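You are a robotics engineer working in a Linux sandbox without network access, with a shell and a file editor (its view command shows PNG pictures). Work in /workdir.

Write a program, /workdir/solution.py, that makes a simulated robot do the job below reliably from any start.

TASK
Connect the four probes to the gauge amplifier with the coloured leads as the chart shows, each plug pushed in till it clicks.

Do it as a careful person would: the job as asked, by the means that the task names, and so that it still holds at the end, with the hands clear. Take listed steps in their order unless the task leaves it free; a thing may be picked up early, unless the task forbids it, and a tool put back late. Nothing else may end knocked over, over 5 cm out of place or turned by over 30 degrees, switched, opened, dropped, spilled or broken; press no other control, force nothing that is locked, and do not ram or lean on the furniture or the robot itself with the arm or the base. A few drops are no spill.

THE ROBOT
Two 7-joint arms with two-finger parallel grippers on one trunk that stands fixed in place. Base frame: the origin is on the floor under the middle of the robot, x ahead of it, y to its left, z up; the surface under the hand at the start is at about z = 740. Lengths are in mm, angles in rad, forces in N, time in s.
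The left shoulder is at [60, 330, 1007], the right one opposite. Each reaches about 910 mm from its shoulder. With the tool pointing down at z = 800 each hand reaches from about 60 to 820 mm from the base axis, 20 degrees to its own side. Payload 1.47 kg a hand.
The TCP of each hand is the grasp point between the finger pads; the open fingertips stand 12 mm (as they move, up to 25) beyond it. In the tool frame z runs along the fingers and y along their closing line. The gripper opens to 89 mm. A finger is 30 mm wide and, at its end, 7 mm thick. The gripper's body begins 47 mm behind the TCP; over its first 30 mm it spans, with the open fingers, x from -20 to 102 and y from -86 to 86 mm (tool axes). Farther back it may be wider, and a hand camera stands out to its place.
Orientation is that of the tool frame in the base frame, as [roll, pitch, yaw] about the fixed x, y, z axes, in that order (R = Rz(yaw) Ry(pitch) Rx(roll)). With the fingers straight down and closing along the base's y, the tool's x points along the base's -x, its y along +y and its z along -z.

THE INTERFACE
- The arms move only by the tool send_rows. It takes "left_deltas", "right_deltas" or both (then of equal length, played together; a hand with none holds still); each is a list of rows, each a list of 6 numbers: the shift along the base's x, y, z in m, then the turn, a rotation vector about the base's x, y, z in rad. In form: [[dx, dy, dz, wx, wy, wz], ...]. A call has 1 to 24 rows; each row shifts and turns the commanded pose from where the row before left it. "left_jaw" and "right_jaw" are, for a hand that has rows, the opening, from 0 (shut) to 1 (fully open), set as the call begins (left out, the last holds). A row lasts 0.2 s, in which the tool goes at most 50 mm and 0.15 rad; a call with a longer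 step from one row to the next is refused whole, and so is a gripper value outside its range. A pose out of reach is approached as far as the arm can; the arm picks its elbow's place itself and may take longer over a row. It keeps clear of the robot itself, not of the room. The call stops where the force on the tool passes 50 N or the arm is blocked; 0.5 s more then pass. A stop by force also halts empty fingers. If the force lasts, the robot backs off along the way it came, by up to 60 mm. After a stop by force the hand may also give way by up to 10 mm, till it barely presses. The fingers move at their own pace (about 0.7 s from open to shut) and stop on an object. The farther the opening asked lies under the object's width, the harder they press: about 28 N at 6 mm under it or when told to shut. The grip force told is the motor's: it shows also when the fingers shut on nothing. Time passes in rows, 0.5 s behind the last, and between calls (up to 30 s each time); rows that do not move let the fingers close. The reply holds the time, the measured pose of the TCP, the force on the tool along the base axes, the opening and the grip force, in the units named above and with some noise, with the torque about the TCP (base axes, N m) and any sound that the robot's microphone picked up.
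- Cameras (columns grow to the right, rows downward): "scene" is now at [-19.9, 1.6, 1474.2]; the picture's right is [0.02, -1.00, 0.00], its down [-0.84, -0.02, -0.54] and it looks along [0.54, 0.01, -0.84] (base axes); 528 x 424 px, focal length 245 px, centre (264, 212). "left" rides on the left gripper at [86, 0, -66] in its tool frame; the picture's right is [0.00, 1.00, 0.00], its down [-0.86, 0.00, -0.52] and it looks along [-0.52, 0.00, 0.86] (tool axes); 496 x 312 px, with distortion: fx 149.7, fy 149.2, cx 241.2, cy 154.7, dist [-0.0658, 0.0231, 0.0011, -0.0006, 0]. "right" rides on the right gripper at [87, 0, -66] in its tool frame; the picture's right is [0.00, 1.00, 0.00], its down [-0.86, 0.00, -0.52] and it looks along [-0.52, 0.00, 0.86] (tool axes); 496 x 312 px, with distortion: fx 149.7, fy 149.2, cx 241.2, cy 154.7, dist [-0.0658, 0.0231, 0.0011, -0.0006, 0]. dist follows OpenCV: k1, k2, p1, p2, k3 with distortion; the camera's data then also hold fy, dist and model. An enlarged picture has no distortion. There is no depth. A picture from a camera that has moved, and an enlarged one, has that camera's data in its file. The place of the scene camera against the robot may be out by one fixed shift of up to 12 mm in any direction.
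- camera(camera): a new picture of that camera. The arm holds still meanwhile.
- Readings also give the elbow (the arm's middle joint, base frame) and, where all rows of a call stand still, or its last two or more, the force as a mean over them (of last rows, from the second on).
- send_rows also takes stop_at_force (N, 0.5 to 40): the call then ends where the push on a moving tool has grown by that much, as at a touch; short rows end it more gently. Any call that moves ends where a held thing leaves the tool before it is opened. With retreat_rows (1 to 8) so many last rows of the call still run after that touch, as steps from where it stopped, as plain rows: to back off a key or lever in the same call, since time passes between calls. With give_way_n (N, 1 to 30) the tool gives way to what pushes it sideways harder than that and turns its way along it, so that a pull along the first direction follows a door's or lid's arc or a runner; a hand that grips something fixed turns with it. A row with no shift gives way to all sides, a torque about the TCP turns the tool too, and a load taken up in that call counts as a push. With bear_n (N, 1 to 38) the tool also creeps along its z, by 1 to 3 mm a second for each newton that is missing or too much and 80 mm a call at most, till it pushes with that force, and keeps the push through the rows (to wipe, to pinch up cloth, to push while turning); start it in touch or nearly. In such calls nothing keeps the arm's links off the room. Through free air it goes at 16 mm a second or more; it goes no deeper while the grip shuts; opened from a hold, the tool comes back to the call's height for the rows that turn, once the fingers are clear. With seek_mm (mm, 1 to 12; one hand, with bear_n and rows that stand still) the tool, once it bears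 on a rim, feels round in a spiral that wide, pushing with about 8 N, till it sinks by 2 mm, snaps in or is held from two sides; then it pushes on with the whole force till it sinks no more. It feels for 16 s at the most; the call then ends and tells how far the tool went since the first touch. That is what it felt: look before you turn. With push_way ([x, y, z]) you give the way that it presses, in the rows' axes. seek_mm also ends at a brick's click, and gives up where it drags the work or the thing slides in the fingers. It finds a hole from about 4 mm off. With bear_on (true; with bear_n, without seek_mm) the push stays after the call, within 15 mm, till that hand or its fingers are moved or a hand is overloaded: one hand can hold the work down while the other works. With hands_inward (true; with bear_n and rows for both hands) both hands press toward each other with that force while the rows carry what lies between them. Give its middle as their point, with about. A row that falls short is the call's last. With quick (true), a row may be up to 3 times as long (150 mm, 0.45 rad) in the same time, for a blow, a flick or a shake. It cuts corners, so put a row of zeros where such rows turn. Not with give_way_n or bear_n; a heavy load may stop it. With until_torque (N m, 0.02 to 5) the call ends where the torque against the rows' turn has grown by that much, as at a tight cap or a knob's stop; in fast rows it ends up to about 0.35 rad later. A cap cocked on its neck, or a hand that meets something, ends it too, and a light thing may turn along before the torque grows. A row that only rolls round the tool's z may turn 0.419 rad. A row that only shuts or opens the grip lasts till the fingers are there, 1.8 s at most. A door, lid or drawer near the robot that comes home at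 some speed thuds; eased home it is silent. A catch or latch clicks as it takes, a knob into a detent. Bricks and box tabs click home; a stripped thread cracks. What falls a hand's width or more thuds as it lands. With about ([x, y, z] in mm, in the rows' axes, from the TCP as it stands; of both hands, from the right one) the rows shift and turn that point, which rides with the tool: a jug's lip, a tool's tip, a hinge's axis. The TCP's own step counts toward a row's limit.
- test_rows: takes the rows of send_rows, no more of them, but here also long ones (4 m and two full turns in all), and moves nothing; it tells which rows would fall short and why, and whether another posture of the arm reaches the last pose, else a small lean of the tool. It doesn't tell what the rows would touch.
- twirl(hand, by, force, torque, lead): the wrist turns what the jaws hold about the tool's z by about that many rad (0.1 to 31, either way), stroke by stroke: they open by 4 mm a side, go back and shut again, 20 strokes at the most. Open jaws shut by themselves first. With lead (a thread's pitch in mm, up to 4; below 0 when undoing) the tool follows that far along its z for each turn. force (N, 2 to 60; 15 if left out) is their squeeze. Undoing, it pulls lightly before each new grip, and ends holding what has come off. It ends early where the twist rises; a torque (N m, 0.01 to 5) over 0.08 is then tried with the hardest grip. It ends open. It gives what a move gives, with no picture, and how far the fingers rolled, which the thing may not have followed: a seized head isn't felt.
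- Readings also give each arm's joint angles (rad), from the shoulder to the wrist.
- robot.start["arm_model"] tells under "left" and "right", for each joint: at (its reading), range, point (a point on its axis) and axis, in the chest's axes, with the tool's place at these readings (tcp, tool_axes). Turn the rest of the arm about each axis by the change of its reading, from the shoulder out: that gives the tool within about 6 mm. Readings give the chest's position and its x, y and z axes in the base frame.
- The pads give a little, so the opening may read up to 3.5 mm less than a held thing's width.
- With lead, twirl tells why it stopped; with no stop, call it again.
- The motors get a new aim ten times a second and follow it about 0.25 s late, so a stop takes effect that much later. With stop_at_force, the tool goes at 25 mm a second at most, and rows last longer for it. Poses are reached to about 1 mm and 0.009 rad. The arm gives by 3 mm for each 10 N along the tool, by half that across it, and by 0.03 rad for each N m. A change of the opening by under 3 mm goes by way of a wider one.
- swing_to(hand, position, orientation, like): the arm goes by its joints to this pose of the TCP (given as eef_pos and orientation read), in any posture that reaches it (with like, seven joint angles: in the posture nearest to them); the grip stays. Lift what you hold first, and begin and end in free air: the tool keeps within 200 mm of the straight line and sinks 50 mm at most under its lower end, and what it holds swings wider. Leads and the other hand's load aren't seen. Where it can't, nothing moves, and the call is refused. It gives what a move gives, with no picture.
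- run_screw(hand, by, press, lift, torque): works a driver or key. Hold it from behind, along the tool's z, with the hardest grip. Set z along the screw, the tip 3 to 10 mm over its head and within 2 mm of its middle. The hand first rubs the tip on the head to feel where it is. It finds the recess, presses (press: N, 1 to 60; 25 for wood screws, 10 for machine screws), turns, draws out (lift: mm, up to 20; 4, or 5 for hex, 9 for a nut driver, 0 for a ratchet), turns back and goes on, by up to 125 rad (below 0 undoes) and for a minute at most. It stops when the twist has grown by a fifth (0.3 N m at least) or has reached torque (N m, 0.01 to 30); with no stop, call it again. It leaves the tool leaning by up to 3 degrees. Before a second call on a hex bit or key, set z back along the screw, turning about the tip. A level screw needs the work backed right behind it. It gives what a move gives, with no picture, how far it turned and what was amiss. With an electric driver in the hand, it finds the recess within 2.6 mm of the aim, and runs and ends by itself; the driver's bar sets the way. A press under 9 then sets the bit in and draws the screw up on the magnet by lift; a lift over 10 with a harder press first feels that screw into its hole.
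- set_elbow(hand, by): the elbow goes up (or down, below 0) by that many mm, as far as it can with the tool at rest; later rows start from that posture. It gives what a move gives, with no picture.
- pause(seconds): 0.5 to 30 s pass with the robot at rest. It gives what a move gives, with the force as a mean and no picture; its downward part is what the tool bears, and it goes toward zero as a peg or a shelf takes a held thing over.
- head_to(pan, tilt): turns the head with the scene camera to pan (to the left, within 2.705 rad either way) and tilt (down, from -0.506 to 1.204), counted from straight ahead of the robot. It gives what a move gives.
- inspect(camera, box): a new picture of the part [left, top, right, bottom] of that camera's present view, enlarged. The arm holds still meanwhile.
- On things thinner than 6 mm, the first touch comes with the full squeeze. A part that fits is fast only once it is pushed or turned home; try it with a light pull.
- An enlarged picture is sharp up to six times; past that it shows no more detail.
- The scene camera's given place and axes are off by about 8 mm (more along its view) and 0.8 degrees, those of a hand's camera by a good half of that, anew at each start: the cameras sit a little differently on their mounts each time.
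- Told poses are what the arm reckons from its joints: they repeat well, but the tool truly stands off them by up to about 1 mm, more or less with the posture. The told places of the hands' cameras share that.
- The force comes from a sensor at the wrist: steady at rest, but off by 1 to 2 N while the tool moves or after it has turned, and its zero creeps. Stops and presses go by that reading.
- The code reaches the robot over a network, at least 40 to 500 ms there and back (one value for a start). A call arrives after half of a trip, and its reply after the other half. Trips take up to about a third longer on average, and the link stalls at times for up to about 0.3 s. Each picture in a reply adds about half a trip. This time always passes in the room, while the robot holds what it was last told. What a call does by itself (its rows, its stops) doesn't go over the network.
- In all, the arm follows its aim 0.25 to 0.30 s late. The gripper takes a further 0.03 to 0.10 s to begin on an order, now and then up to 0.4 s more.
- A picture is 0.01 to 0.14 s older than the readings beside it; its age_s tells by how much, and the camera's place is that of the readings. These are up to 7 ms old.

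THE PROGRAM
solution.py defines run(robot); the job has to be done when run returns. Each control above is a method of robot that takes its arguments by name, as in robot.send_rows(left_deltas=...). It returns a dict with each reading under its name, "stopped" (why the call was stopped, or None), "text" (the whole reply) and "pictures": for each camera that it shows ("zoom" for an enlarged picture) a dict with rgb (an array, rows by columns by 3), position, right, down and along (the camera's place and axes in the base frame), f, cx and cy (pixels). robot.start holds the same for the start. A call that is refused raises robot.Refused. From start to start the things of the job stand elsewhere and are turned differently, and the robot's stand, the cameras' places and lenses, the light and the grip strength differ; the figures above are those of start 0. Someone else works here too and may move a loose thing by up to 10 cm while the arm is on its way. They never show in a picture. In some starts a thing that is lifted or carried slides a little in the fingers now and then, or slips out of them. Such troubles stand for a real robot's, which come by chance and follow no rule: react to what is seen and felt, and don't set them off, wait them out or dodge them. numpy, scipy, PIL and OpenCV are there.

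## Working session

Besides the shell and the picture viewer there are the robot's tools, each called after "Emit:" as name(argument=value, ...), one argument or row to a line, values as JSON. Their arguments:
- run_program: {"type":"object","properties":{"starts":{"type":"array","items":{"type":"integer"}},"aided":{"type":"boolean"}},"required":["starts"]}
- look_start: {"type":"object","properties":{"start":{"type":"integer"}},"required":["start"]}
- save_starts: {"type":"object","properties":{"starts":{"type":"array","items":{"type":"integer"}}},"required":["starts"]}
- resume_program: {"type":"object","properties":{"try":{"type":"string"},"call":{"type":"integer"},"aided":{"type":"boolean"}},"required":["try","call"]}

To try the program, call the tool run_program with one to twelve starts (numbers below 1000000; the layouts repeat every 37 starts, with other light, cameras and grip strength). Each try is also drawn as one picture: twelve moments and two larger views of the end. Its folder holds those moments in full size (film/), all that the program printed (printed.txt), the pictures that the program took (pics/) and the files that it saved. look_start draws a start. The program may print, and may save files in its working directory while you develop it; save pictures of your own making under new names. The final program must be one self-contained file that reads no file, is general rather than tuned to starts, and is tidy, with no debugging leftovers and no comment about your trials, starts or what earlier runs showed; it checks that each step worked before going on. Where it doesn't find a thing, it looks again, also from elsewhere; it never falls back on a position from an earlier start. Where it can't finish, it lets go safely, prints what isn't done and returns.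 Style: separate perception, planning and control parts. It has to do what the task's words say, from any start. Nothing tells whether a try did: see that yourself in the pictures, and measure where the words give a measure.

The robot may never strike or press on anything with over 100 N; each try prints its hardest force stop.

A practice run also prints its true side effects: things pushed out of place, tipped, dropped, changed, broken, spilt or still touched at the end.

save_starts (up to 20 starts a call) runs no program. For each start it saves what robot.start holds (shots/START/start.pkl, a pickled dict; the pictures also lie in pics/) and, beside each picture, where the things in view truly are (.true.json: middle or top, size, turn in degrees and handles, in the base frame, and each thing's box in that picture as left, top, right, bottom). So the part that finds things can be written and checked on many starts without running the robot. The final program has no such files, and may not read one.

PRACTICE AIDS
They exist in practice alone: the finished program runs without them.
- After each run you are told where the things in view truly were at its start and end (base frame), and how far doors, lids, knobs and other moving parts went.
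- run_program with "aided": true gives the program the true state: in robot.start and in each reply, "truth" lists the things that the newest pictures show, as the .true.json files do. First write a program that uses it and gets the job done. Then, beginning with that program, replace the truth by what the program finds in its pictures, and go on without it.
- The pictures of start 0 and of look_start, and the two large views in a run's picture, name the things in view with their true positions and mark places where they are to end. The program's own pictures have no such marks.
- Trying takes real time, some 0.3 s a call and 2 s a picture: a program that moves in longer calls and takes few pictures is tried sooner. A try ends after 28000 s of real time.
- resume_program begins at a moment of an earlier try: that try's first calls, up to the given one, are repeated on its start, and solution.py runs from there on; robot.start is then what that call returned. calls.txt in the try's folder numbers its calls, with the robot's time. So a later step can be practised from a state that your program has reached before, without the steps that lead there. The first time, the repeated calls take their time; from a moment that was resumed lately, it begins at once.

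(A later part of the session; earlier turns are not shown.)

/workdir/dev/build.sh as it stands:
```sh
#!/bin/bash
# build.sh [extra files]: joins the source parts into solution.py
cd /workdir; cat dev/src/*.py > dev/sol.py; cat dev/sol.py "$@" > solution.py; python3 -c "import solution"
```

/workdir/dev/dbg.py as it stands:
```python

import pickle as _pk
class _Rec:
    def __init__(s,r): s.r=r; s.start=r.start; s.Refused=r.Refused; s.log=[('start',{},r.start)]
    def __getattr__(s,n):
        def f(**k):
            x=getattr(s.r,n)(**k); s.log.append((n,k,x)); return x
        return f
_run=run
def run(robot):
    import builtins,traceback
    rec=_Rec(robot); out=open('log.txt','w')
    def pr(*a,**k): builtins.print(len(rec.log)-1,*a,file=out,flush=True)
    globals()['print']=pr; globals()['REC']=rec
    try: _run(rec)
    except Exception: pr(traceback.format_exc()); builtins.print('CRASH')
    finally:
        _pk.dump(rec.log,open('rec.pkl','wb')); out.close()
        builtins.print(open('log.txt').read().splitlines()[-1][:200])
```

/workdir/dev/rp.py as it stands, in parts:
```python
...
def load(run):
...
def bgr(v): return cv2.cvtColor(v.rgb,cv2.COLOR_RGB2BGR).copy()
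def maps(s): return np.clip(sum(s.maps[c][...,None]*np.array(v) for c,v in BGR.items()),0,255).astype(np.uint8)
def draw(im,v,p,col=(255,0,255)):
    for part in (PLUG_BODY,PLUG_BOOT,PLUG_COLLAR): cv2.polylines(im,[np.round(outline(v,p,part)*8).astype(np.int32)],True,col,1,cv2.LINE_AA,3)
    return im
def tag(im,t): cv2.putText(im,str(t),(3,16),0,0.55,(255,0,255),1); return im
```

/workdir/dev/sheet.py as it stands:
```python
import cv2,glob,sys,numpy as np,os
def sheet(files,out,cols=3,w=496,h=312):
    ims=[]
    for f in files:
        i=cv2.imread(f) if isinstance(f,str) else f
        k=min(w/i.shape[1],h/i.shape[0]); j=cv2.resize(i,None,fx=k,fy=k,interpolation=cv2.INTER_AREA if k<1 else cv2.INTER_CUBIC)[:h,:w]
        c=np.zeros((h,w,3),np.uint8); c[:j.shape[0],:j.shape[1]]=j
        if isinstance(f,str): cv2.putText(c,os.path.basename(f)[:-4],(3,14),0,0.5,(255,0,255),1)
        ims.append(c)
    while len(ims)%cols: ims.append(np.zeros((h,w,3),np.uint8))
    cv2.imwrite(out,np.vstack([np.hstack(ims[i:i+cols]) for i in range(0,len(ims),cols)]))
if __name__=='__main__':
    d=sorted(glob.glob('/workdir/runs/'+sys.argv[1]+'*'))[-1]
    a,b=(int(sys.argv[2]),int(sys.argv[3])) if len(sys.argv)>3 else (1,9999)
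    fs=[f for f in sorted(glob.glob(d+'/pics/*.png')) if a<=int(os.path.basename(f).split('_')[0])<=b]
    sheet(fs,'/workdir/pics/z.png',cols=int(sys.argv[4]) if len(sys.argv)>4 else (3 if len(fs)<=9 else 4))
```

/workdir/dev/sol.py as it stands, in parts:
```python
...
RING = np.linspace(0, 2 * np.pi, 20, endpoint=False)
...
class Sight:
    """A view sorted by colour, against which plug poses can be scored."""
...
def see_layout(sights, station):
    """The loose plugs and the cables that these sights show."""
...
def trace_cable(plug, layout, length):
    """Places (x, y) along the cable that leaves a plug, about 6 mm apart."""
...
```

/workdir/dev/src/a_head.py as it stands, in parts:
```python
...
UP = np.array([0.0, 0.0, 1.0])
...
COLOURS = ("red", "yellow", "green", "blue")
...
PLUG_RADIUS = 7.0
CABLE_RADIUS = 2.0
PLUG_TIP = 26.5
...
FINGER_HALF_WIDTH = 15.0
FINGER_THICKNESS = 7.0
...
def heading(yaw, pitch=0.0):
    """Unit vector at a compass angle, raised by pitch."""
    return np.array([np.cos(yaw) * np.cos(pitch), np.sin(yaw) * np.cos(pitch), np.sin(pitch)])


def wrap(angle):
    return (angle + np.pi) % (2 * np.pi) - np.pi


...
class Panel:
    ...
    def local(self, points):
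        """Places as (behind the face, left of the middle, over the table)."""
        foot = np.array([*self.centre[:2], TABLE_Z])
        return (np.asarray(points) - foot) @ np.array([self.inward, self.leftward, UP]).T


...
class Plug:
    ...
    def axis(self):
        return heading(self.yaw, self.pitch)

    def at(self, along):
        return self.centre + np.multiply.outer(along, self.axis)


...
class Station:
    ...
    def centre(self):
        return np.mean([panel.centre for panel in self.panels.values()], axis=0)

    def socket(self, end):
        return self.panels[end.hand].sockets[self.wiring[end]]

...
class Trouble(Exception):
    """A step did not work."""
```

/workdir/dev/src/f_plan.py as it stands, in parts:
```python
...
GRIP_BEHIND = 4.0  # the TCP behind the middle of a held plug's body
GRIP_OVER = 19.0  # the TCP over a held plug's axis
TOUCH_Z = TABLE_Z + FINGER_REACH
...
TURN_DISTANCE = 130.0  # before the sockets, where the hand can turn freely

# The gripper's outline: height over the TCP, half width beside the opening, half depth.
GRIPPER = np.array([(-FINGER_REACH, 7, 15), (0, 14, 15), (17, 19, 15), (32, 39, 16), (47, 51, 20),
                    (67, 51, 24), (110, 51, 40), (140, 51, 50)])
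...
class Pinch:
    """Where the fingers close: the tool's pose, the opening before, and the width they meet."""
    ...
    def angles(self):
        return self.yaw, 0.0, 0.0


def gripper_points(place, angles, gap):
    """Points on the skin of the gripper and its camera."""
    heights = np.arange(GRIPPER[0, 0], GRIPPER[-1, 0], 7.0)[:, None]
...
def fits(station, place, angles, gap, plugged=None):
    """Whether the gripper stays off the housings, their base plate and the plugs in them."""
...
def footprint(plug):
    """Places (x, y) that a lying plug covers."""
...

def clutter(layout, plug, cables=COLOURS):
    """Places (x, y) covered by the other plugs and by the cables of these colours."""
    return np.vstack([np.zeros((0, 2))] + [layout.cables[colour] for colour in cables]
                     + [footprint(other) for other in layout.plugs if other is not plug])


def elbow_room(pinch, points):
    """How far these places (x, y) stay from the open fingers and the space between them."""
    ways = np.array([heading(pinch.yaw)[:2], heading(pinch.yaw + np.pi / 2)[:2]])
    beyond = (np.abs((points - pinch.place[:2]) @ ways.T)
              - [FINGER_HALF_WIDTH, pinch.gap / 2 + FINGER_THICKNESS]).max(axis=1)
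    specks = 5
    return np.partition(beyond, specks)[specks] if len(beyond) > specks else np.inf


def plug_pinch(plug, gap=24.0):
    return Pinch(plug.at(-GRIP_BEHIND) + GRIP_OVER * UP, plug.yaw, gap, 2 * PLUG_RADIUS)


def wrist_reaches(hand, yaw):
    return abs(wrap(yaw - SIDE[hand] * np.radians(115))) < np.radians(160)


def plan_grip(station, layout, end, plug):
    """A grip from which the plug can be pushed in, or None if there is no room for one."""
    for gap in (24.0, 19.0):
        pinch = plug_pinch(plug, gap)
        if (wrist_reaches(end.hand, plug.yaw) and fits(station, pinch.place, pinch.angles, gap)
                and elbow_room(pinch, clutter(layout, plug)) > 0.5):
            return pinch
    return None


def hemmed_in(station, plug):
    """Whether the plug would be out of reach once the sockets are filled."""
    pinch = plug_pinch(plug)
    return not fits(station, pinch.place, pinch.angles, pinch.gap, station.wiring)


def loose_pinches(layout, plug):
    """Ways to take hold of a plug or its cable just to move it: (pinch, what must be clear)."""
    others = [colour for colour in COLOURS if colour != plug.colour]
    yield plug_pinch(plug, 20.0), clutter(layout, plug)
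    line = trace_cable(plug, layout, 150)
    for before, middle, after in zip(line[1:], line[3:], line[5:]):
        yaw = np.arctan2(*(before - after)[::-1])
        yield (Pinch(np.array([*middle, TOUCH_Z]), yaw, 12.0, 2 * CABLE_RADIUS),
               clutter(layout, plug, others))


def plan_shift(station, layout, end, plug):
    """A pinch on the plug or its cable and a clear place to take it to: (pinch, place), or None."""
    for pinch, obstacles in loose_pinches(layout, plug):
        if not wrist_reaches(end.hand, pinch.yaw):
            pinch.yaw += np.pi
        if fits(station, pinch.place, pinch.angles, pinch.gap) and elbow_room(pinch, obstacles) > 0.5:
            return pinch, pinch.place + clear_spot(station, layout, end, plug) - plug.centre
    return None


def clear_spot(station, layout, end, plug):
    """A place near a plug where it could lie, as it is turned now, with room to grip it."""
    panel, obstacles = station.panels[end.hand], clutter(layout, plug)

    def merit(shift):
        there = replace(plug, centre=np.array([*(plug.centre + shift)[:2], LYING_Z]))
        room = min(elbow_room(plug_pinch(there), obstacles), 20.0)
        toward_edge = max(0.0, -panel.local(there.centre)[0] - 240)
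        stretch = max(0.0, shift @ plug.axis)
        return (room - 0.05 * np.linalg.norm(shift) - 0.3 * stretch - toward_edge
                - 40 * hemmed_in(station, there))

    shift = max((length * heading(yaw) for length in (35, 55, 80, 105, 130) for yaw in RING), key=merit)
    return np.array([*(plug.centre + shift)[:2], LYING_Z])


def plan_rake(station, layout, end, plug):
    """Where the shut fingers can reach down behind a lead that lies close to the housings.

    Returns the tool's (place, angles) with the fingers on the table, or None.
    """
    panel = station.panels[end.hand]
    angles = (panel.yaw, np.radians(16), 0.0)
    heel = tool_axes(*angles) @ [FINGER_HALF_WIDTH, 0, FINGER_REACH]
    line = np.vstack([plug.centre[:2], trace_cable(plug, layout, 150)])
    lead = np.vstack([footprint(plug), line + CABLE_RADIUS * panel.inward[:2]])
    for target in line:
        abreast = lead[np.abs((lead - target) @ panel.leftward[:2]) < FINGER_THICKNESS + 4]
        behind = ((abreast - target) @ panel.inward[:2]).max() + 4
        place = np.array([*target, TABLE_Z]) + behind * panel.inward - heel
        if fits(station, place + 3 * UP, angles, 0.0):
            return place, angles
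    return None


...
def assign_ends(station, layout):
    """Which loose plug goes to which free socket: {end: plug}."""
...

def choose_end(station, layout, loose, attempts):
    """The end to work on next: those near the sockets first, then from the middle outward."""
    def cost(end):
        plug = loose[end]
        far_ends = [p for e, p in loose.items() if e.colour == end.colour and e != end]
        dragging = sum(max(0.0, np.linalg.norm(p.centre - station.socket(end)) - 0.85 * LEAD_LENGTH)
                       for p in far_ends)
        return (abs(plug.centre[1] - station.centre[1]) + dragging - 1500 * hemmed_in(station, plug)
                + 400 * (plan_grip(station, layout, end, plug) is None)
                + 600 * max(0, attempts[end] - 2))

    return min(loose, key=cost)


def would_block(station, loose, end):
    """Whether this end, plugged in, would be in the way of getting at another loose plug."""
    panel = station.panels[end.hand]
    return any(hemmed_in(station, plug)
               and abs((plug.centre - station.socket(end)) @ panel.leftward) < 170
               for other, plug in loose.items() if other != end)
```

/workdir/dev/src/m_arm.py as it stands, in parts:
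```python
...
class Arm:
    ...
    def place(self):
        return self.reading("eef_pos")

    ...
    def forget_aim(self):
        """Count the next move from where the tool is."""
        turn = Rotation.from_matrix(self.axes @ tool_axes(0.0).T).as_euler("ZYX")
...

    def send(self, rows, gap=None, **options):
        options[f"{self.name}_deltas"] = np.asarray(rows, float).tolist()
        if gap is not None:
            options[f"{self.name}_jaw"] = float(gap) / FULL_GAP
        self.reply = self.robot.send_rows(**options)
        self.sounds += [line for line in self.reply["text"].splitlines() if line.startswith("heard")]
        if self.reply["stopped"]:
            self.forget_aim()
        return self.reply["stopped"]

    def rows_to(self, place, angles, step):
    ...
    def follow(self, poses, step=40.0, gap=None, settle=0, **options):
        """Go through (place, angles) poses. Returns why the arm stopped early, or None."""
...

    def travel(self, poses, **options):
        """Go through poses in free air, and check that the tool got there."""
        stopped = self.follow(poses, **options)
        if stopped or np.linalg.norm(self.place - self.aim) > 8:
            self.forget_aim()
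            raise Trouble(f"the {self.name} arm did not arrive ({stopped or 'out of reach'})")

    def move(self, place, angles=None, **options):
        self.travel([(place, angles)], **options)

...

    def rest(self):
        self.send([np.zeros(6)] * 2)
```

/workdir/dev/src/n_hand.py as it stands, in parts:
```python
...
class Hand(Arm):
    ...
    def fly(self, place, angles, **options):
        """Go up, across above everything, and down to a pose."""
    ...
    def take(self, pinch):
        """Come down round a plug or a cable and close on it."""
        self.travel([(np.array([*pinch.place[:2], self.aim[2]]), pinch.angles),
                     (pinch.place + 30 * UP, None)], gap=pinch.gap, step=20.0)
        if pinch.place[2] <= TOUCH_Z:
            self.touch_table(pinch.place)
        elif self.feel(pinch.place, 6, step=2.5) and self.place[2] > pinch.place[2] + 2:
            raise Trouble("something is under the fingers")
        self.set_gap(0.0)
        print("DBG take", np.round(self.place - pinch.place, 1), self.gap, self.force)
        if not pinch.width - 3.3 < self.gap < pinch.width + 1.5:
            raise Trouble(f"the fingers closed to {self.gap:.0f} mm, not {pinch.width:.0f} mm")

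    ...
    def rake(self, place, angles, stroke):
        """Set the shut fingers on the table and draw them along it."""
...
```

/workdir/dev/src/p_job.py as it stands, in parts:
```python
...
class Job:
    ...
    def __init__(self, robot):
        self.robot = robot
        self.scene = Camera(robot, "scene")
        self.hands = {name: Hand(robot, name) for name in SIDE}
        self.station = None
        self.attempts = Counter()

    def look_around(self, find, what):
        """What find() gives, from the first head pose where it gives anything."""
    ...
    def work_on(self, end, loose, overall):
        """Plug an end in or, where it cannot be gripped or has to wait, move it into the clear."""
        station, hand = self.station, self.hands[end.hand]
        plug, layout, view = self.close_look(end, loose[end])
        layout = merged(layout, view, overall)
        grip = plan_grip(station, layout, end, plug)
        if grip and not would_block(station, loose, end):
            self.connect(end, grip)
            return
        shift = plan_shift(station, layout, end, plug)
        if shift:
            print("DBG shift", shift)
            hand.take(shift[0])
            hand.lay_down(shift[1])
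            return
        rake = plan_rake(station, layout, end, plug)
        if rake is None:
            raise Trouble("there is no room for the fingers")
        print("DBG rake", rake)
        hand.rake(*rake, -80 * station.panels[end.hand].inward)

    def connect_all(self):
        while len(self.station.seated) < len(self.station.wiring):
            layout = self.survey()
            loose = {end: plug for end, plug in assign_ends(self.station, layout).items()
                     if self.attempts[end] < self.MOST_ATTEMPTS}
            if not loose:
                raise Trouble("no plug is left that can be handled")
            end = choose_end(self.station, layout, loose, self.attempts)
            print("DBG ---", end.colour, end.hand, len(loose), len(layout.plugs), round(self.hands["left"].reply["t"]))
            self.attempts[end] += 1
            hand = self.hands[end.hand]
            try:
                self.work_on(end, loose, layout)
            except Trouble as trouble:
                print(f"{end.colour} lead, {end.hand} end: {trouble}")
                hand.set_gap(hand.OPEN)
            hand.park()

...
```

```bash
cd /workdir && python3 - <<'E'
p='dev/src/f_plan.py'; s=open(p).read()
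a=s.index('def clutter('); b=s.index('def elbow_room(')
s=s[:a]+'''def along_and_across(points, origin, yaw):
    return (points - origin[:2]) @ np.array([heading(yaw)[:2], heading(yaw + np.pi / 2)[:2]]).T


def clutter(layout, plug, cables=COLOURS, within=np.inf):
    """Places (x, y) covered by the other plugs, and by these cables within so far of a plug's axis."""
    found = [np.zeros((0, 2))] + [footprint(other) for other in layout.plugs if other is not plug]
    for colour in cables:
        along, across = along_and_across(layout.cables[colour], plug.centre, plug.yaw).T
        own_tail = (colour == plug.colour) & (along > -45) & (along < PLUG_TIP) & (np.abs(across) < 9)
        found.append(layout.cables[colour][~own_tail & (np.abs(across) < within)])
    return np.vstack(found)


'''+s[b:]
a=s.index('def elbow_room('); b=s.index('def wrist_reaches(')
s=s[:a]+'''def elbow_room(pinch, points):
    """How far these places (x, y) stay from the open fingers and the space between them."""
    beyond = (np.abs(along_and_across(points, pinch.place, pinch.yaw))
              - [FINGER_HALF_WIDTH, pinch.gap / 2 + FINGER_THICKNESS]).max(axis=1)
    specks = 5
    return np.partition(beyond, specks)[specks] if len(beyond) > specks else np.inf


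def plug_pinch(plug, gap=24.0, raised=0.0):
    return Pinch(plug.at(-GRIP_BEHIND) + (GRIP_OVER + raised) * UP, plug.yaw, gap, 2 * PLUG_RADIUS)


'''+s[b:]
s=s.replace("clutter(layout, plug)) > 0.5):","clutter(layout, plug)) > 1.0):")
a=s.index('def loose_pinches('); b=s.index('def plan_rake(')
s=s[:a]+'''def loose_pinches(layout, plug):
    """Ways to take hold of a plug or its cable just to move it: (pinch, what must be clear)."""
    others = [colour for colour in COLOURS if colour != plug.colour]
    yield plug_pinch(plug, 20.0), clutter(layout, plug)
    yield plug_pinch(plug, 20.0, raised=3.0), clutter(layout, plug, others, within=4.0)
    line, obstacles = trace_cable(plug, layout, 150), clutter(layout, plug, others)
    for before, middle, after in zip(line[1:], line[3:], line[5:]):
        yaw = np.arctan2(*(before - after)[::-1])
        yield Pinch(np.array([*middle, TOUCH_Z]), yaw, 12.0, 2 * CABLE_RADIUS), obstacles


def plan_shift(station, layout, end, plug, failed):
    """A pinch on the plug or its cable, unlike the failed ones, and where to take it; or None."""
    choices = []
    for pinch, obstacles in loose_pinches(layout, plug):
        if not wrist_reaches(end.hand, pinch.yaw):
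            pinch.yaw += np.pi
        room = elbow_room(pinch, obstacles)
        if room > 0 and not pinch.among(failed) and fits(station, pinch.place, pinch.angles, pinch.gap):
            choices.append((min(room, 3.0) - 0.02 * np.linalg.norm(pinch.place - plug.centre), pinch))
    for _, pinch in sorted(choices, key=lambda choice: -choice[0]):
        shift = way_to_clear(station, layout, end, plug, pinch)
        if shift is not None:
            return pinch, pinch.place + shift
    return None


def way_to_clear(station, layout, end, plug, pinch):
    """The shift that brings a pinched plug to a place with room to grip it, or None."""
    panel, obstacles = station.panels[end.hand], clutter(layout, plug)

    def merit(shift):
        there = replace(plug, centre=plug.centre + shift)
        room = min(elbow_room(plug_pinch(there), obstacles), 20.0)
        toward_edge = max(0.0, -panel.local(there.centre)[0] - BENCH_DEPTH)
        return (room - 0.05 * np.linalg.norm(shift) - 0.3 * max(0.0, shift @ plug.axis)
                - toward_edge - 40 * hemmed_in(station, there))

    shifts = [length * heading(yaw) for length in (35, 55, 80, 105) for yaw in RING]
    return next((shift for shift in sorted(shifts, key=merit, reverse=True)
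                 if all(fits(station, pinch.place + part * shift, pinch.angles, pinch.gap)
                        for part in np.linspace(0.15, 1, 7))), None)


'''+s[b:]
s=s.replace('''        return self.yaw, 0.0, 0.0
''','''        return self.yaw, 0.0, 0.0

    def among(self, others):
        return any(np.all(np.abs(self.place - other.place) < [8, 8, 1]) for other in others)
''')
s=s.replace('''
# The gripper's outline''','''BENCH_DEPTH = 220.0  # before the sockets, as far as leads may be laid

# The gripper's outline''')
s=s.replace('''    Returns the tool's (place, angles) with the fingers on the table, or None.
    """
    panel = station.panels[end.hand]
''','''    Returns the tool's place and angles with the fingers on the table, and its stroke; or None.
    """
    panel = station.panels[end.hand]
''')
s=s.replace('''        if fits(station, place + 3 * UP, angles, 0.0):
            return place, angles
''','''        stroke = TURN_DISTANCE + panel.local(place + heel)[0]
        if stroke > 30 and fits(station, place + 3 * UP, angles, 0.0):
            return place, angles, -stroke * panel.inward
''')
open(p,'w').write(s)

p='dev/src/m_arm.py'; s=open(p).read()
s=s.replace('''        if self.reply["stopped"]:
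            self.forget_aim()
        return self.reply["stopped"]
''','''        stopped = self.reply["stopped"] or ("out of reach" if "out of reach" in self.reply["text"] else None)
        if stopped:
            self.forget_aim()
        return stopped
''')
a=s.index('    def travel('); b=s.index('    def move(')
s=s[:a]+'''    def travel(self, poses, settle=0, **options):
        """Go through poses in free air, and check that the tool got there."""
        back = [(self.aim, self.angles)]
        if self.follow(poses, settle=settle, **options):
            raise Trouble(f"the {self.name} arm stopped short")
        if np.linalg.norm(self.place - self.aim) > 8:
            self.follow(poses[-2::-1] + back)
            raise Trouble(f"the {self.name} arm met something")
        if settle:
            self.aim = self.place

'''+s[b:]
s=s.replace('''
    def rest(self):
        self.send([np.zeros(6)] * 2)
''','')
open(p,'w').write(s)

p='dev/src/n_hand.py'; s=open(p).read()
s=s.replace('''        self.travel([(np.array([*pinch.place[:2], self.aim[2]]), pinch.angles),
                     (pinch.place + 30 * UP, None)], gap=pinch.gap, step=20.0)
''','''        over = np.array([*pinch.place[:2], self.aim[2]])
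        if np.linalg.norm(over - self.aim) > 10 or abs(wrap(pinch.yaw - self.angles[0])) > 0.2:
            self.fly(over, pinch.angles)
        self.travel([(over, pinch.angles), (pinch.place + 25 * UP, None)], gap=pinch.gap, step=20.0,
                    settle=2)
''')
open(p,'w').write(s)

p='dev/src/p_job.py'; s=open(p).read()
s=s.replace('''        self.attempts = Counter()
''','''        self.attempts = Counter()
        self.tried = []
''')
s=s.replace('''plan_shift(station, layout, end, plug)
        if shift:
            print("DBG shift", shift)
''','''plan_shift(station, layout, end, plug, self.tried)
        if shift:
            print("DBG shift", shift[0].place.round(), shift[0].width, (shift[1] - shift[0].place).round(), grip is not None)
            self.tried.append(shift[0])
''')
s=s.replace('''        print("DBG rake", rake)
        hand.rake(*rake, -80 * station.panels[end.hand].inward)''','''        print("DBG rake", rake[0].round(), rake[2].round())
        hand.rake(*rake)''')
s=s.replace('''round(self.hands["left"].reply["t"]))''','''round(max(h.reply["t"] for h in self.hands.values())))
            if sum(self.attempts.values()) > 20: raise Trouble("DBG cap")''')
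open(p,'w').write(s)
p='dev/dbg.py'; s=open(p).read()
s=s.replace("import pickle as _pk","import pickle as _pk\nnp.set_printoptions(suppress=True,linewidth=200)")
open(p,'w').write(s)
E
dev/build.sh dev/dbg.py; cat > dev/t5.py <<'E'
from rp import *
import time
for r in ('013_start0','013_start1','013_start3','013_start12'):
    log,job,view=load(r); st=job.station
    t=time.time()
    L=see_layout([Sight(view(i)) for i in (32,33)],st); loose=assign_ends(st,L)
    print(r,choose_end(st,L,loose,Counter()),round(time.time()-t,1))
    for e,p in loose.items():
        t=time.time();g=plan_grip(st,L,e,p); sh=plan_shift(st,L,e,p,[]); rk=plan_rake(st,L,e,p)
        print('  ',*e,p.centre[:2].round(),'hem',int(hemmed_in(st,p)),'grip',g and g.gap,'blk',int(would_block(st,loose,e)),sh and ((sh[0].place-p.centre).round(),(sh[1]-sh[0].place).round()[:2]),rk and rk[2].round()[0],round(time.time()-t,1))
E
python3 dev/t5.py
```

```text
013_start0 End(colour='red', hand='right') 0.3
   red left [392. 321.] hem 0 grip 24.0 blk 0 (array([-0., -4., 19.]), array([-35.,   0.])) None 0.1
   red right [ 449. -237.] hem 1 grip None blk 0 None -87.0 0.0
   yellow left [310. 362.] hem 0 grip 24.0 blk 0 (array([-0., -4., 19.]), array([35.,  0.])) None 0.1
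   yellow right [ 298. -201.] hem 0 grip 24.0 blk 1 (array([ 0.,  4., 19.]), array([35.,  0.])) None 0.1
   green left [325. 212.] hem 0 grip 24.0 blk 0 (array([ 1., -4., 19.]), array([ 28., -21.])) None 0.1
   green right [ 407. -328.] hem 0 grip 24.0 blk 1 (array([-1.,  4., 19.]), array([33., 11.])) -46.0 0.1
   blue left [444. 351.] hem 0 grip 24.0 blk 0 (array([-0., -4., 19.]), array([35.,  0.])) -81.0 0.1
   blue right [ 433. -197.] hem 0 grip None blk 1 (array([ 0.,  4., 22.]), array([-85.,  62.])) -71.0 0.1
013_start1 End(colour='green', hand='left') 0.3
   red left [473. 258.] hem 0 grip 24.0 blk 1 (array([ 0., -4., 19.]), array([-35.,   0.])) None 0.1
   red right [ 489. -306.] hem 0 grip 24.0 blk 1 (array([-0.,  4., 19.]), array([-35.,   0.])) None 0.1
   yellow left [344. 299.] hem 0 grip 24.0 blk 1 (array([ 0., -4., 19.]), array([55.,  0.])) None 0.1
   yellow right [ 377. -263.] hem 0 grip 24.0 blk 1 (array([-0.,  4., 19.]), array([35.,  0.])) None 0.1
   green left [538. 335.] hem 1 grip 24.0 blk 1 (array([-0., -4., 19.]), array([-35.,   0.])) -75.0 0.1
   green right [ 573. -203.] hem 1 grip None blk 0 (array([-36.,  82.,  18.]), array([-55.,   0.])) -92.0 0.1
   blue left [583. 160.] hem 1 grip None blk 0 (array([ -43., -122.,   18.]), array([-100.,  -32.])) -95.0 0.1
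   blue right [ 557. -381.] hem 0 grip 24.0 blk 1 (array([-0.,  4., 19.]), array([-35.,   0.])) -95.0 0.1
013_start3 End(colour='red', hand='left') 0.4
   red left [526. 321.] hem 1 grip 24.0 blk 0 (array([-1., -4., 19.]), array([-105.,    0.])) -114.0 0.1
   red right [ 438. -233.] hem 0 grip None blk 0 (array([ 0.,  4., 22.]), array([-33., -11.])) -31.0 0.2
   yellow left [378. 352.] hem 0 grip 24.0 blk 1 (array([-0., -4., 19.]), array([-35.,   0.])) None 0.2
   yellow right [ 312. -209.] hem 0 grip 24.0 blk 0 (array([ 0.,  4., 19.]), array([ 28., -21.])) None 0.2
   green left [487. 362.] hem 0 grip 24.0 blk 0 (array([-1., -4., 19.]), array([-35.,   0.])) -75.0 0.2
   green right [ 388. -177.] hem 0 grip 24.0 blk 0 (array([ 1.,  4., 19.]), array([-28.,  21.])) None 0.2
   blue left [428. 237.] hem 0 grip 19.0 blk 0 (array([ 1., -4., 22.]), array([-32., -44.])) -33.0 0.1
   blue right [ 459. -303.] hem 0 grip 24.0 blk 0 (array([ 0.,  4., 19.]), array([-35.,   0.])) -47.0 0.1
013_start12 End(colour='blue', hand='left') 0.3
   red left [391. 309.] hem 0 grip 24.0 blk 1 (array([-0., -4., 19.]), array([-21.,  28.])) None 0.2
   red right [ 378. -254.] hem 0 grip 24.0 blk 1 (array([ 0.,  4., 19.]), array([44., 32.])) None 0.2
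   yellow left [479. 109.] hem 1 grip None blk 1 (array([-63., -22.,  18.]), array([-76.,  25.])) -69.0 0.1
   yellow right [ 337. -364.] hem 0 grip 24.0 blk 0 (array([ 0.,  4., 19.]), array([35.,  0.])) None 0.1
   green left [319. 304.] hem 0 grip 24.0 blk 1 (array([ 1., -4., 19.]), array([-33., -11.])) None 0.1
   green right [ 298. -236.] hem 0 grip 24.0 blk 1 (array([-0.,  4., 19.]), array([-11., -33.])) None 0.1
   blue left [426. 290.] hem 1 grip 24.0 blk 1 (array([ 0., -4., 19.]), array([17., 52.])) -63.0 0.1
   blue right [ 468. -255.] hem 1 grip None blk 0 None -98.0 0.0
```

```bash
cd /workdir && python3 - <<'E'
p='dev/src/f_plan.py'; s=open(p).read()
a=s.index('def hemmed_in('); b=s.index('def loose_pinches(')
s=s[:a]+'''def hemmed_in(station, plug, plugged=None):
    """Whether the gripper cannot get at a plug once these ends (by default all) are plugged in."""
    pinch = plug_pinch(plug)
    return not fits(station, pinch.place, pinch.angles, pinch.gap,
                    station.wiring if plugged is None else plugged)


'''+s[b:]
a=s.index('def would_block(')
s=s[:a]
a=s.index('def choose_end(')
s=s[:a]+'''def would_block(station, loose, end):
    """Whether this end, plugged in, would be in the way of getting at another loose plug."""
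    panel = station.panels[end.hand]
    return any(abs((plug.centre - station.socket(end)) @ panel.leftward) < 150
               and hemmed_in(station, plug, [end]) for other, plug in loose.items() if other != end)


'''+s[a:]
s=s.replace('''                + 600 * max(0''','''                + 800 * would_block(station, loose, end) + 600 * max(0''')
open(p,'w').write(s)
p='dev/src/p_job.py'; s=open(p).read()
s=s.replace("if grip and not would_block(station, loose, end):","if grip and not (hemmed_in(station, plug) and would_block(station, loose, end)):")
s=s.replace('''        if shift:
''','''        rake = plan_rake(station, layout, end, plug)
        if shift and not (rake and np.linalg.norm(shift[0].place - plug.centre) > 75):
''').replace('''        rake = plan_rake(station, layout, end, plug)
        if rake is None''','''        if rake is None''')
open(p,'w').write(s)
E
dev/build.sh dev/dbg.py; python3 dev/t5.py | grep End
```

```text
013_start0 End(colour='red', hand='right') 0.4
013_start1 End(colour='green', hand='right') 0.3
013_start3 End(colour='red', hand='left') 0.3
013_start12 End(colour='yellow', hand='left') 0.3
```

Emit:
run_program(
  starts=[0,1,3,12],
  aided=true,
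)

```text
start 0: the program ran to its end; ended at 347 s after 199 calls; force stops 0; side effects: none; picture: runs/014_start0/film.png
truly, at the start (base frame, mm): red lead middle [415.0, 41.0, 745.0]; red plug middle [392.0, 324.0, 747.0], turned 179.0 degrees; red plug middle [451.0, -241.0, 747.0], turned 1.0 degrees; yellow lead middle [305.0, 79.0, 742.0]; yellow plug middle [310.0, 365.0, 747.0], turned 3.0 degrees; yellow plug middle [301.0, -207.0, 747.0], turned 3.0 degrees; blue lead middle [438.0, 76.0, 742.0]; blue plug middle [444.0, 354.0, 747.0], turned 178.0 degrees; blue plug middle [435.0, -202.0, 747.0], turned 0.0 degrees; green lead middle [363.0, -60.0, 743.0]; green plug middle [325.0, 215.0, 747.0], turned -172.0 degrees; green plug middle [410.0, -333.0, 747.0], turned 11.0 degrees; wiring chart middle [765.0, -63.0, 908.0], turned -89.0 degrees
truly, at the end (base frame, mm): red lead middle [384.0, 28.0, 777.0]; red plug middle [491.0, 218.0, 846.0], turned 88.0 degrees; red plug middle [491.0, -160.0, 793.0], turned -75.0 degrees; yellow lead middle [357.0, 56.0, 777.0]; yellow plug middle [491.0, 166.0, 846.0], turned -92.0 degrees; yellow plug middle [491.0, -68.0, 792.0], turned 65.0 degrees; blue lead middle [394.0, -55.0, 774.0]; blue plug middle [491.0, 114.0, 846.0], turned 86.0 degrees; blue plug middle [489.0, -252.0, 793.0], turned -92.0 degrees; green lead middle [376.0, -18.0, 776.0]; green plug middle [489.0, 62.0, 846.0], turned -144.0 degrees; green plug middle [490.0, -114.0, 792.0], turned -88.0 degrees; rest post middle [435.0, 810.0, 778.0], turned -90.0 degrees; data tag middle [360.0, 810.0, 757.0], turned -90.0 degrees
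199 All four leads are connected as the chart shows.

start 1: the program ran to its end; ended at 494 s after 272 calls; force stops 0; side effects: none; picture: runs/014_start1/film.png
truly, at the start (base frame, mm): red lead middle [481.0, -24.0, 742.0]; red plug middle [475.0, 262.0, 747.0], turned -179.0 degrees; red plug middle [491.0, -309.0, 747.0], turned 2.0 degrees; yellow lead middle [363.0, 18.0, 742.0]; yellow plug middle [346.0, 304.0, 747.0], turned 7.0 degrees; yellow plug middle [380.0, -267.0, 747.0], turned 7.0 degrees; blue lead middle [551.0, -106.0, 744.0]; blue plug middle [585.0, 165.0, 747.0], turned 163.0 degrees; blue plug middle [559.0, -383.0, 747.0], turned 4.0 degrees; green lead middle [544.0, 64.0, 743.0]; green plug middle [539.0, 340.0, 747.0], turned 0.0 degrees; green plug middle [575.0, -205.0, 747.0], turned -149.0 degrees
truly, at the end (base frame, mm): red lead middle [489.0, 34.0, 774.0]; red plug middle [590.0, 218.0, 846.0], turned -93.0 degrees; red plug middle [591.0, -160.0, 792.0], turned -21.0 degrees; yellow lead middle [463.0, 46.0, 773.0]; yellow plug middle [590.0, 166.0, 845.0], turned -31.0 degrees; yellow plug middle [590.0, -68.0, 792.0], turned 73.0 degrees; blue lead middle [474.0, -86.0, 751.0]; blue plug middle [477.0, 183.0, 747.0], turned -1.0 degrees; blue plug middle [591.0, -252.0, 792.0], turned 91.0 degrees; green lead middle [464.0, 6.0, 778.0]; green plug middle [590.0, 62.0, 847.0], turned -99.0 degrees; green plug middle [590.0, -114.0, 792.0], turned -69.0 degrees
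272 Not done: no plug is left that can be handled.

start 3: the program ran to its end; ended at 364 s after 237 calls; force stops 0; side effects: none; picture: runs/014_start3/film.png
truly, at the start (base frame, mm): red lead middle [479.0, 43.0, 743.0]; red plug middle [528.0, 325.0, 747.0], turned 161.0 degrees; red plug middle [440.0, -238.0, 747.0], turned 176.0 degrees; yellow lead middle [346.0, 71.0, 742.0]; yellow plug middle [379.0, 355.0, 747.0], turned -3.0 degrees; yellow plug middle [313.0, -213.0, 747.0], turned -3.0 degrees; blue lead middle [464.0, -32.0, 743.0]; blue plug middle [427.0, 240.0, 747.0], turned 8.0 degrees; blue plug middle [461.0, -307.0, 747.0], turned 1.0 degrees; green lead middle [436.0, 92.0, 742.0]; green plug middle [489.0, 365.0, 747.0], turned 164.0 degrees; green plug middle [390.0, -181.0, 747.0], turned -6.0 degrees
truly, at the end (base frame, mm): red lead middle [429.0, 47.0, 765.0]; red plug middle [540.0, 218.0, 846.0], turned 42.0 degrees; red plug middle [445.0, -224.0, 747.0], turned -168.0 degrees; yellow lead middle [413.0, 22.0, 782.0]; yellow plug middle [541.0, 166.0, 846.0], turned -81.0 degrees; yellow plug middle [541.0, -68.0, 792.0], turned -69.0 degrees; blue lead middle [443.0, -56.0, 777.0]; blue plug middle [540.0, 114.0, 847.0], turned 102.0 degrees; blue plug middle [540.0, -252.0, 792.0], turned -37.0 degrees; green lead middle [415.0, -4.0, 774.0]; green plug middle [540.0, 62.0, 846.0], turned -95.0 degrees; green plug middle [540.0, -114.0, 792.0], turned -77.0 degrees; data tag middle [410.0, 810.0, 757.0], turned -90.0 degrees
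237 Not done: no plug is left that can be handled.

start 12: the program ran to its end; ended at 362 s after 220 calls; force stops 0; side effects: none; picture: runs/014_start12/film.png
truly, at the start (base frame, mm): red lead middle [383.0, 27.0, 742.0]; red plug middle [390.0, 313.0, 747.0], turned 178.0 degrees; red plug middle [380.0, -258.0, 747.0], turned 0.0 degrees; yellow lead middle [348.0, -93.0, 744.0]; yellow plug middle [481.0, 111.0, 749.0], turned 64.0 degrees; yellow plug middle [339.0, -369.0, 747.0], turned 0.0 degrees; blue lead middle [445.0, 18.0, 742.0]; blue plug middle [425.0, 295.0, 747.0], turned -177.0 degrees; blue plug middle [470.0, -259.0, 747.0], turned 6.0 degrees; green lead middle [321.0, 33.0, 742.0]; green plug middle [318.0, 308.0, 747.0], turned -170.0 degrees; green plug middle [300.0, -241.0, 747.0], turned 6.0 degrees; wiring chart middle [765.0, 9.0, 908.0], turned -92.0 degrees
truly, at the end (base frame, mm): red lead middle [390.0, 34.0, 771.0]; red plug middle [491.0, 218.0, 846.0], turned -63.0 degrees; red plug middle [490.0, -160.0, 792.0], turned -89.0 degrees; yellow lead middle [358.0, 42.0, 783.0]; yellow plug middle [490.0, 166.0, 846.0], turned 90.0 degrees; yellow plug middle [491.0, -68.0, 792.0], turned 92.0 degrees; blue lead middle [395.0, -61.0, 771.0]; blue plug middle [490.0, 114.0, 846.0], turned 86.0 degrees; blue plug middle [489.0, -252.0, 793.0], turned -84.0 degrees; green lead middle [362.0, -8.0, 777.0]; green plug middle [491.0, 62.0, 846.0], turned -96.0 degrees; green plug middle [490.0, -114.0, 792.0], turned 57.0 degrees; rest post middle [435.0, 810.0, 778.0], turned -90.0 degrees
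220 All four leads are connected as the chart shows.
```

```bash
cd /workdir
sed 's/stopped in row.*got/STOP/; s/DBG //' runs/014_start0/log.txt | cut -c1-110 | sed -n '4,24p'; for s in 1 3; do echo == $s; grep -v 'push\|held\|seated\|take\|cal' runs/014_start$s/log.txt | sed 's/DBG //' | cut -c1-90| head -44; done
```

```text
33 --- red right 8 8 44
35 close [ 450.1 -237.4  747. ] [ 1.5 -0.9  0. ] 269 -4 0.76
35 rake [ 469. -237.  768.] [-88.  -0.  -0.]
44 --- yellow right 8 8 71
46 close [ 300. -202.  747.] [ 1.8 -1.2  0. ] 266 -2 0.8
49 take [ 0.1  0.  -0.3] 14.1 [-0.5  0.4 -0.2]
51 held [ 0.4 -0.3 -1.7] 0.6 0.83 14.1
53 push [-24.8  91.9  71.7] [-11.8  -2.8   2.4] False []
54 push [-21.2  92.1  71.4] [-10.9  -2.2   2.3] False ['heard: snap']
58 seated [ 1.1 -0.2 -1.2] -1.0 0.84
61 --- green left 7 7 102
63 close [323.7 210.6 747. ] [-0.7 -1.4  0. ] 100 2 0.79
66 take [-0.6 -0.1 -0.4] 14.1 [0.  0.  0.4]
69 held [ 1.6  1.3 -1.6] -0.5 0.83 14.1
71 push [-25.1 -79.  125.8] [-10.2   1.4   2. ] False []
72 push [-22.1 -79.1 125.8] [-8.7  1.4  1.3] False ['heard: snap']
76 seated [-0.2 -0.  -0.2] -3.0 0.86
79 --- green right 6 6 134
81 close [ 392.5 -339.   747. ] [ 2.3 -0.5  0. ] 289 -2 0.76
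84 take [-0.9 -0.  -0.2] 13.4 [-0.3  0.3 -0.2]
86 held [ 0.8 -0.  -1.8] -0.4 0.8 14.1
== 1
31 [ 0.283  0.086  9.268  0.003  0.005 -0.011] [0, 1, 3, 2, 2, 0, 1, 4]
33 --- green right 8 8 46
35 close [ 572.6 -203.4  747. ] [-0.3 -1.   0. ] 290 -1 0.76
35 rake [ 578. -167.  768.] [-96.  -0.  -0.]
44 --- blue left 8 8 74
46 close [576.3 151.6 747. ] [-0.2  0.3  0. ] 70 1 0.83
46 rake [579. 106. 768.] [-97.   0.  -0.]
48 blue lead, left end: something is under the fingers
52 --- blue left 8 8 91
54 close [576.3 152.  747. ] [-0.1  0.5  0. ] 70 1 0.84
54 rake [579. 106. 768.] [-97.   0.  -0.]
56 blue lead, left end: something is under the fingers
60 --- blue left 8 8 109
62 close [576.2 151.5 747. ] [-0.3  0.2  0. ] 70 1 0.83
62 rake [579. 105. 768.] [-97.   0.  -0.]
64 blue lead, left end: something is under the fingers
68 --- green left 8 8 127
70 close [538.9 334.2 747. ] [ 0.3 -0.3  0. ] 93 3 0.81
70 shift [539. 330. 766.] 14.0 [-35.   0.   0.] True
80 --- blue left 8 8 148
82 close [574.8 151.  747. ] [-0.4  0.2  0. ] 66 1 0.84
82 rake [578. 111. 768.] [-96.   0.  -0.]
84 blue lead, left end: something is under the fingers
88 --- yellow right 8 8 166
90 close [ 378.2 -264.2  747. ] [ 1.4 -0.8  0. ] 271 -2 0.79
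105 --- blue left 7 7 198
107 close [574.7 150.9 747. ] [-0.5  0.1  0. ] 67 2 0.83
107 rake [580. 116. 768.] [-98.   0.  -0.]
109 blue lead, left end: something is under the fingers
113 --- blue right 7 7 216
115 close [ 548.1 -363.6  747. ] [0.8 0.4 0. ] 297 -3 0.79
130 --- red right 6 6 245
132 close [ 486.7 -305.1  747. ] [ 0.8 -0.   0. ] 280 -2 0.76
147 --- green right 5 5 274
149 close [ 468.9 -204.2  747. ] [-0.3 -1.2  0. ] 266 -2 0.73
149 shift [ 469. -200.  769.] 14.0 [-52.  17.   0.] False
159 --- green right 5 5 295
161 close [ 414.3 -187.3  747. ] [ 0.9 -1.   0. ] 254 -1 0.71
177 --- blue left 4 4 327
179 close [573.1 159.4 747. ] [0.1 0.8 0. ] 58 -1 0.8
179 shift [545. 113. 764.] 4.0 [-100.  -32.    0.] False
192 --- yellow left 4 4 356
194 close [350.3 340.9 747. ] [1.3 1.2 0. ] 70 1 0.85
209 --- red left 3 3 385
== 3
31 [  6.33   -5.105 -17.146  -0.007  -0.01   -0.008] [0, 1, 3, 2, 2, 0, 1, 4]
33 --- red left 8 8 45
35 close [527.4 321.1 747. ] [0.8 0.8 0. ] 81 1 0.82
51 --- green right 7 7 77
53 close [ 388.6 -178.2  747. ] [-0.3 -1.5  0. ] 257 -2 0.7
69 --- yellow right 6 6 107
71 close [ 312.6 -209.5  747. ] [ 0.1 -1.1  0. ] 261 -3 0.8
87 --- blue right 5 5 138
89 close [ 460.  -303.2  747. ] [0.3 0.1 0. ] 266 -3 0.75
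105 --- blue left 4 4 167
107 blue lead, left end: the plug is not where it was
111 --- blue left 4 4 176
113 blue lead, left end: the plug is not where it was
117 --- blue left 4 4 185
119 blue lead, left end: the plug is not where it was
123 --- blue left 4 4 193
125 blue lead, left end: the plug is not where it was
129 --- blue left 4 4 202
131 blue lead, left end: the plug is not where it was
135 --- green left 4 4 211
137 close [489.2 357.9 747. ] [0.2 0.1 0. ] 78 1 0.79
153 --- yellow left 2 2 241
155 close [304.2 396.1 747. ] [-0.6 -0.8  0. ] 100 1 0.86
171 --- blue left 1 1 271
173 close [355.8 183.9 747. ] [-0.4  0.3  0. ] 115 1 0.8
189 --- red right 1 1 301
191 red lead, right end: the plug is not where it was
195 --- red right 1 1 309
197 red lead, right end: the plug is not where it was
201 --- red right 1 1 317
203 red lead, right end: the plug is not where it was
207 --- red right 1 1 325
209 red lead, right end: the plug is not where it was
213 --- red right 1 1 333
215 red lead, right end: the plug is not where it was
219 --- red right 1 1 340
221 red lead, right end: the plug is not where it was
225 --- red right 1 1 348
227 red lead, right end: the plug is not where it was
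231 --- red right 1 1 356
233 red lead, right end: the plug is not where it was
237 Not done: no plug is left that can be handled.
```

```bash
cd /workdir && for s in 1 3 12; do echo == $s; grep 'held\|seated' runs/014_start$s/log.txt | sed 's/DBG //' | paste - - ; done; grep -h push runs/014*/log.txt | grep -vc snap
```

```text
== 1
95 held [-0.1 -1.4 -1.3] 0.3 0.85 14.0	102 seated [ 0.7  0.2 -1.1] -1.5 0.84
120 held [-0.8 -1.5 -1.9] -0.5 0.81 13.6	127 seated [ 1.1 -0.2 -1.8] -1.4 0.83
137 held [-0.2 -1.4 -1.7] -0.2 0.82 14.0	144 seated [ 2.2 -0.  -2.2] -3.1 0.84
167 held [ 0.1 -1.7 -2.2] 0.1 0.85 14.0	174 seated [ 1.  -0.2 -1.7] -2.3 0.83
199 held [ 0.8  0.8 -0.9] -0.3 0.84 14.0	206 seated [-0.2  0.2 -0.1] -0.6 0.88
228 held [ 0.5  0.6 -1.8] 0.3 0.87 14.0	235 seated [-1.   0.3  0.6] -0.6 0.87
246 held [ 1.1  0.7 -1.2] -0.4 0.83 14.0	253 seated [ 0.3  0.2 -0. ] -2.3 0.85
== 3
41 held [ 0.9  0.6 -1.7] 0.4 0.85 14.0	48 seated [ 0.7 -0.4 -0.7] -1.7 0.86
59 held [ 0.3  0.7 -2.4] -0.4 0.83 14.0	66 seated [ 0.3  0.1 -1.2] -3.1 0.84
77 held [-0.8  0.4 -0.9] -1.0 0.87 14.0	84 seated [ 0.2 -0.  -0.5] -1.2 0.84
95 held [ 0.8  0.4 -2.7] -0.6 0.74 14.0	102 seated [-0.1 -0.4 -1.4] -1.6 0.85
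143 held [ 1.8  0.2 -0.3] -0.0 0.83 14.0	150 seated [ 0.2 -0.2 -0.7] -2.6 0.86
161 held [-0.9  0.7 -0.4] 2.5 0.85 14.0	168 seated [-0.9 -0.3  0.4] 0.5 0.89
179 held [-0.6 -0.1 -1.1] -0.1 0.86 14.0	186 seated [-0.5 -0.3  0.7] -3.1 0.89
== 12
66 held [ 0.3 -0.1 -2.3] 0.3 0.83 14.1	73 seated [ 0.2  0.6 -2.1] -2.4 0.84
84 held [-2.4  0.5  0.4] -2.2 0.86 14.1	90 seated [-0.9 -0.   0. ] -0.5 0.89
100 held [ 1.7  0.5 -0.5] 0.3 0.81 14.1	107 seated [ 0.3  0.2 -0.3] -1.6 0.85
117 held [ 0.4  0.8 -1. ] 0.8 0.83 14.1	124 seated [-1.3  0.4  0.7] 0.9 0.85
135 held [-0.3 -0.4 -1.3] 0.5 0.86 14.1	142 seated [ 0.4  0.6 -2.1] -0.8 0.86
164 held [-1.2  0.8  0. ] -0.8 0.84 13.6	170 seated [ 0.3  0.2 -1. ] -1.3 0.88
195 held [-0.7 -0.2 -1.5] -0.4 0.83 14.1	201 seated [ 0.1  0.8 -1.9] -0.5 0.85
212 held [ 0.2 -0.3 -2. ] -0.4 0.82 14.1	219 seated [ 1.2  0.7 -1.9] -1.7 0.84
29
```

```bash
cd /workdir && cat > dev/t6.py <<'E'
from rp import *
ims=[]
log,job,view=load('014_start1')
for i in (47,48): x=log[i][2]; print(x['left_eef_pos'],x['left_wrist_force'],x['left_torque'],job.station.panels['left'].local(x['left_eef_pos']))
ims+=[tag(bgr(view(i)),i) for i in (46,)]
i=[i for i,l in enumerate(log) if l[0]=='inspect' and l[1]['camera']=='left'][-1]; ims.append(tag(bgr(view(i)),i))
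log,job,view=load('014_start3')
for i in (104,107,189,191):
    s=Sight(view(i)); L=see_layout([s],job.station); im=bgr(s.view); m=maps(s)
    print(i,s.neutral,[(p.colour,p.centre[:2].round(),round(p.score,2)) for p in L.plugs])
    for p in L.plugs: draw(m,s.view,p)
    ims+=[tag(im,i),m]
sheet(ims,'pics/z.png',4,470,330)
E
python3 dev/t6.py
```

```text
[579.4, 105.6, 807.8] [0.2, 0.1, 0.4] [-0.03, 0.03, -0.02] [-24.58 -35.2   67.8 ]
[579.0, 105.8, 781.2] [-0.2, -0.2, 0.1] [0.03, -0.02, 0.01] [-24.98 -35.    41.2 ]
104 [195. 193. 185.] [('yellow', array([305., 398.]), np.float64(0.79)), ('green', array([487., 359.]), np.float64(0.69)), ('blue', array([440., 228.]), np.float64(0.81))]
107 [199. 197. 184.] []
189 [209. 207. 200.] [('red', array([ 443., -219.]), np.float64(0.77))]
191 [197. 201. 187.] []
```

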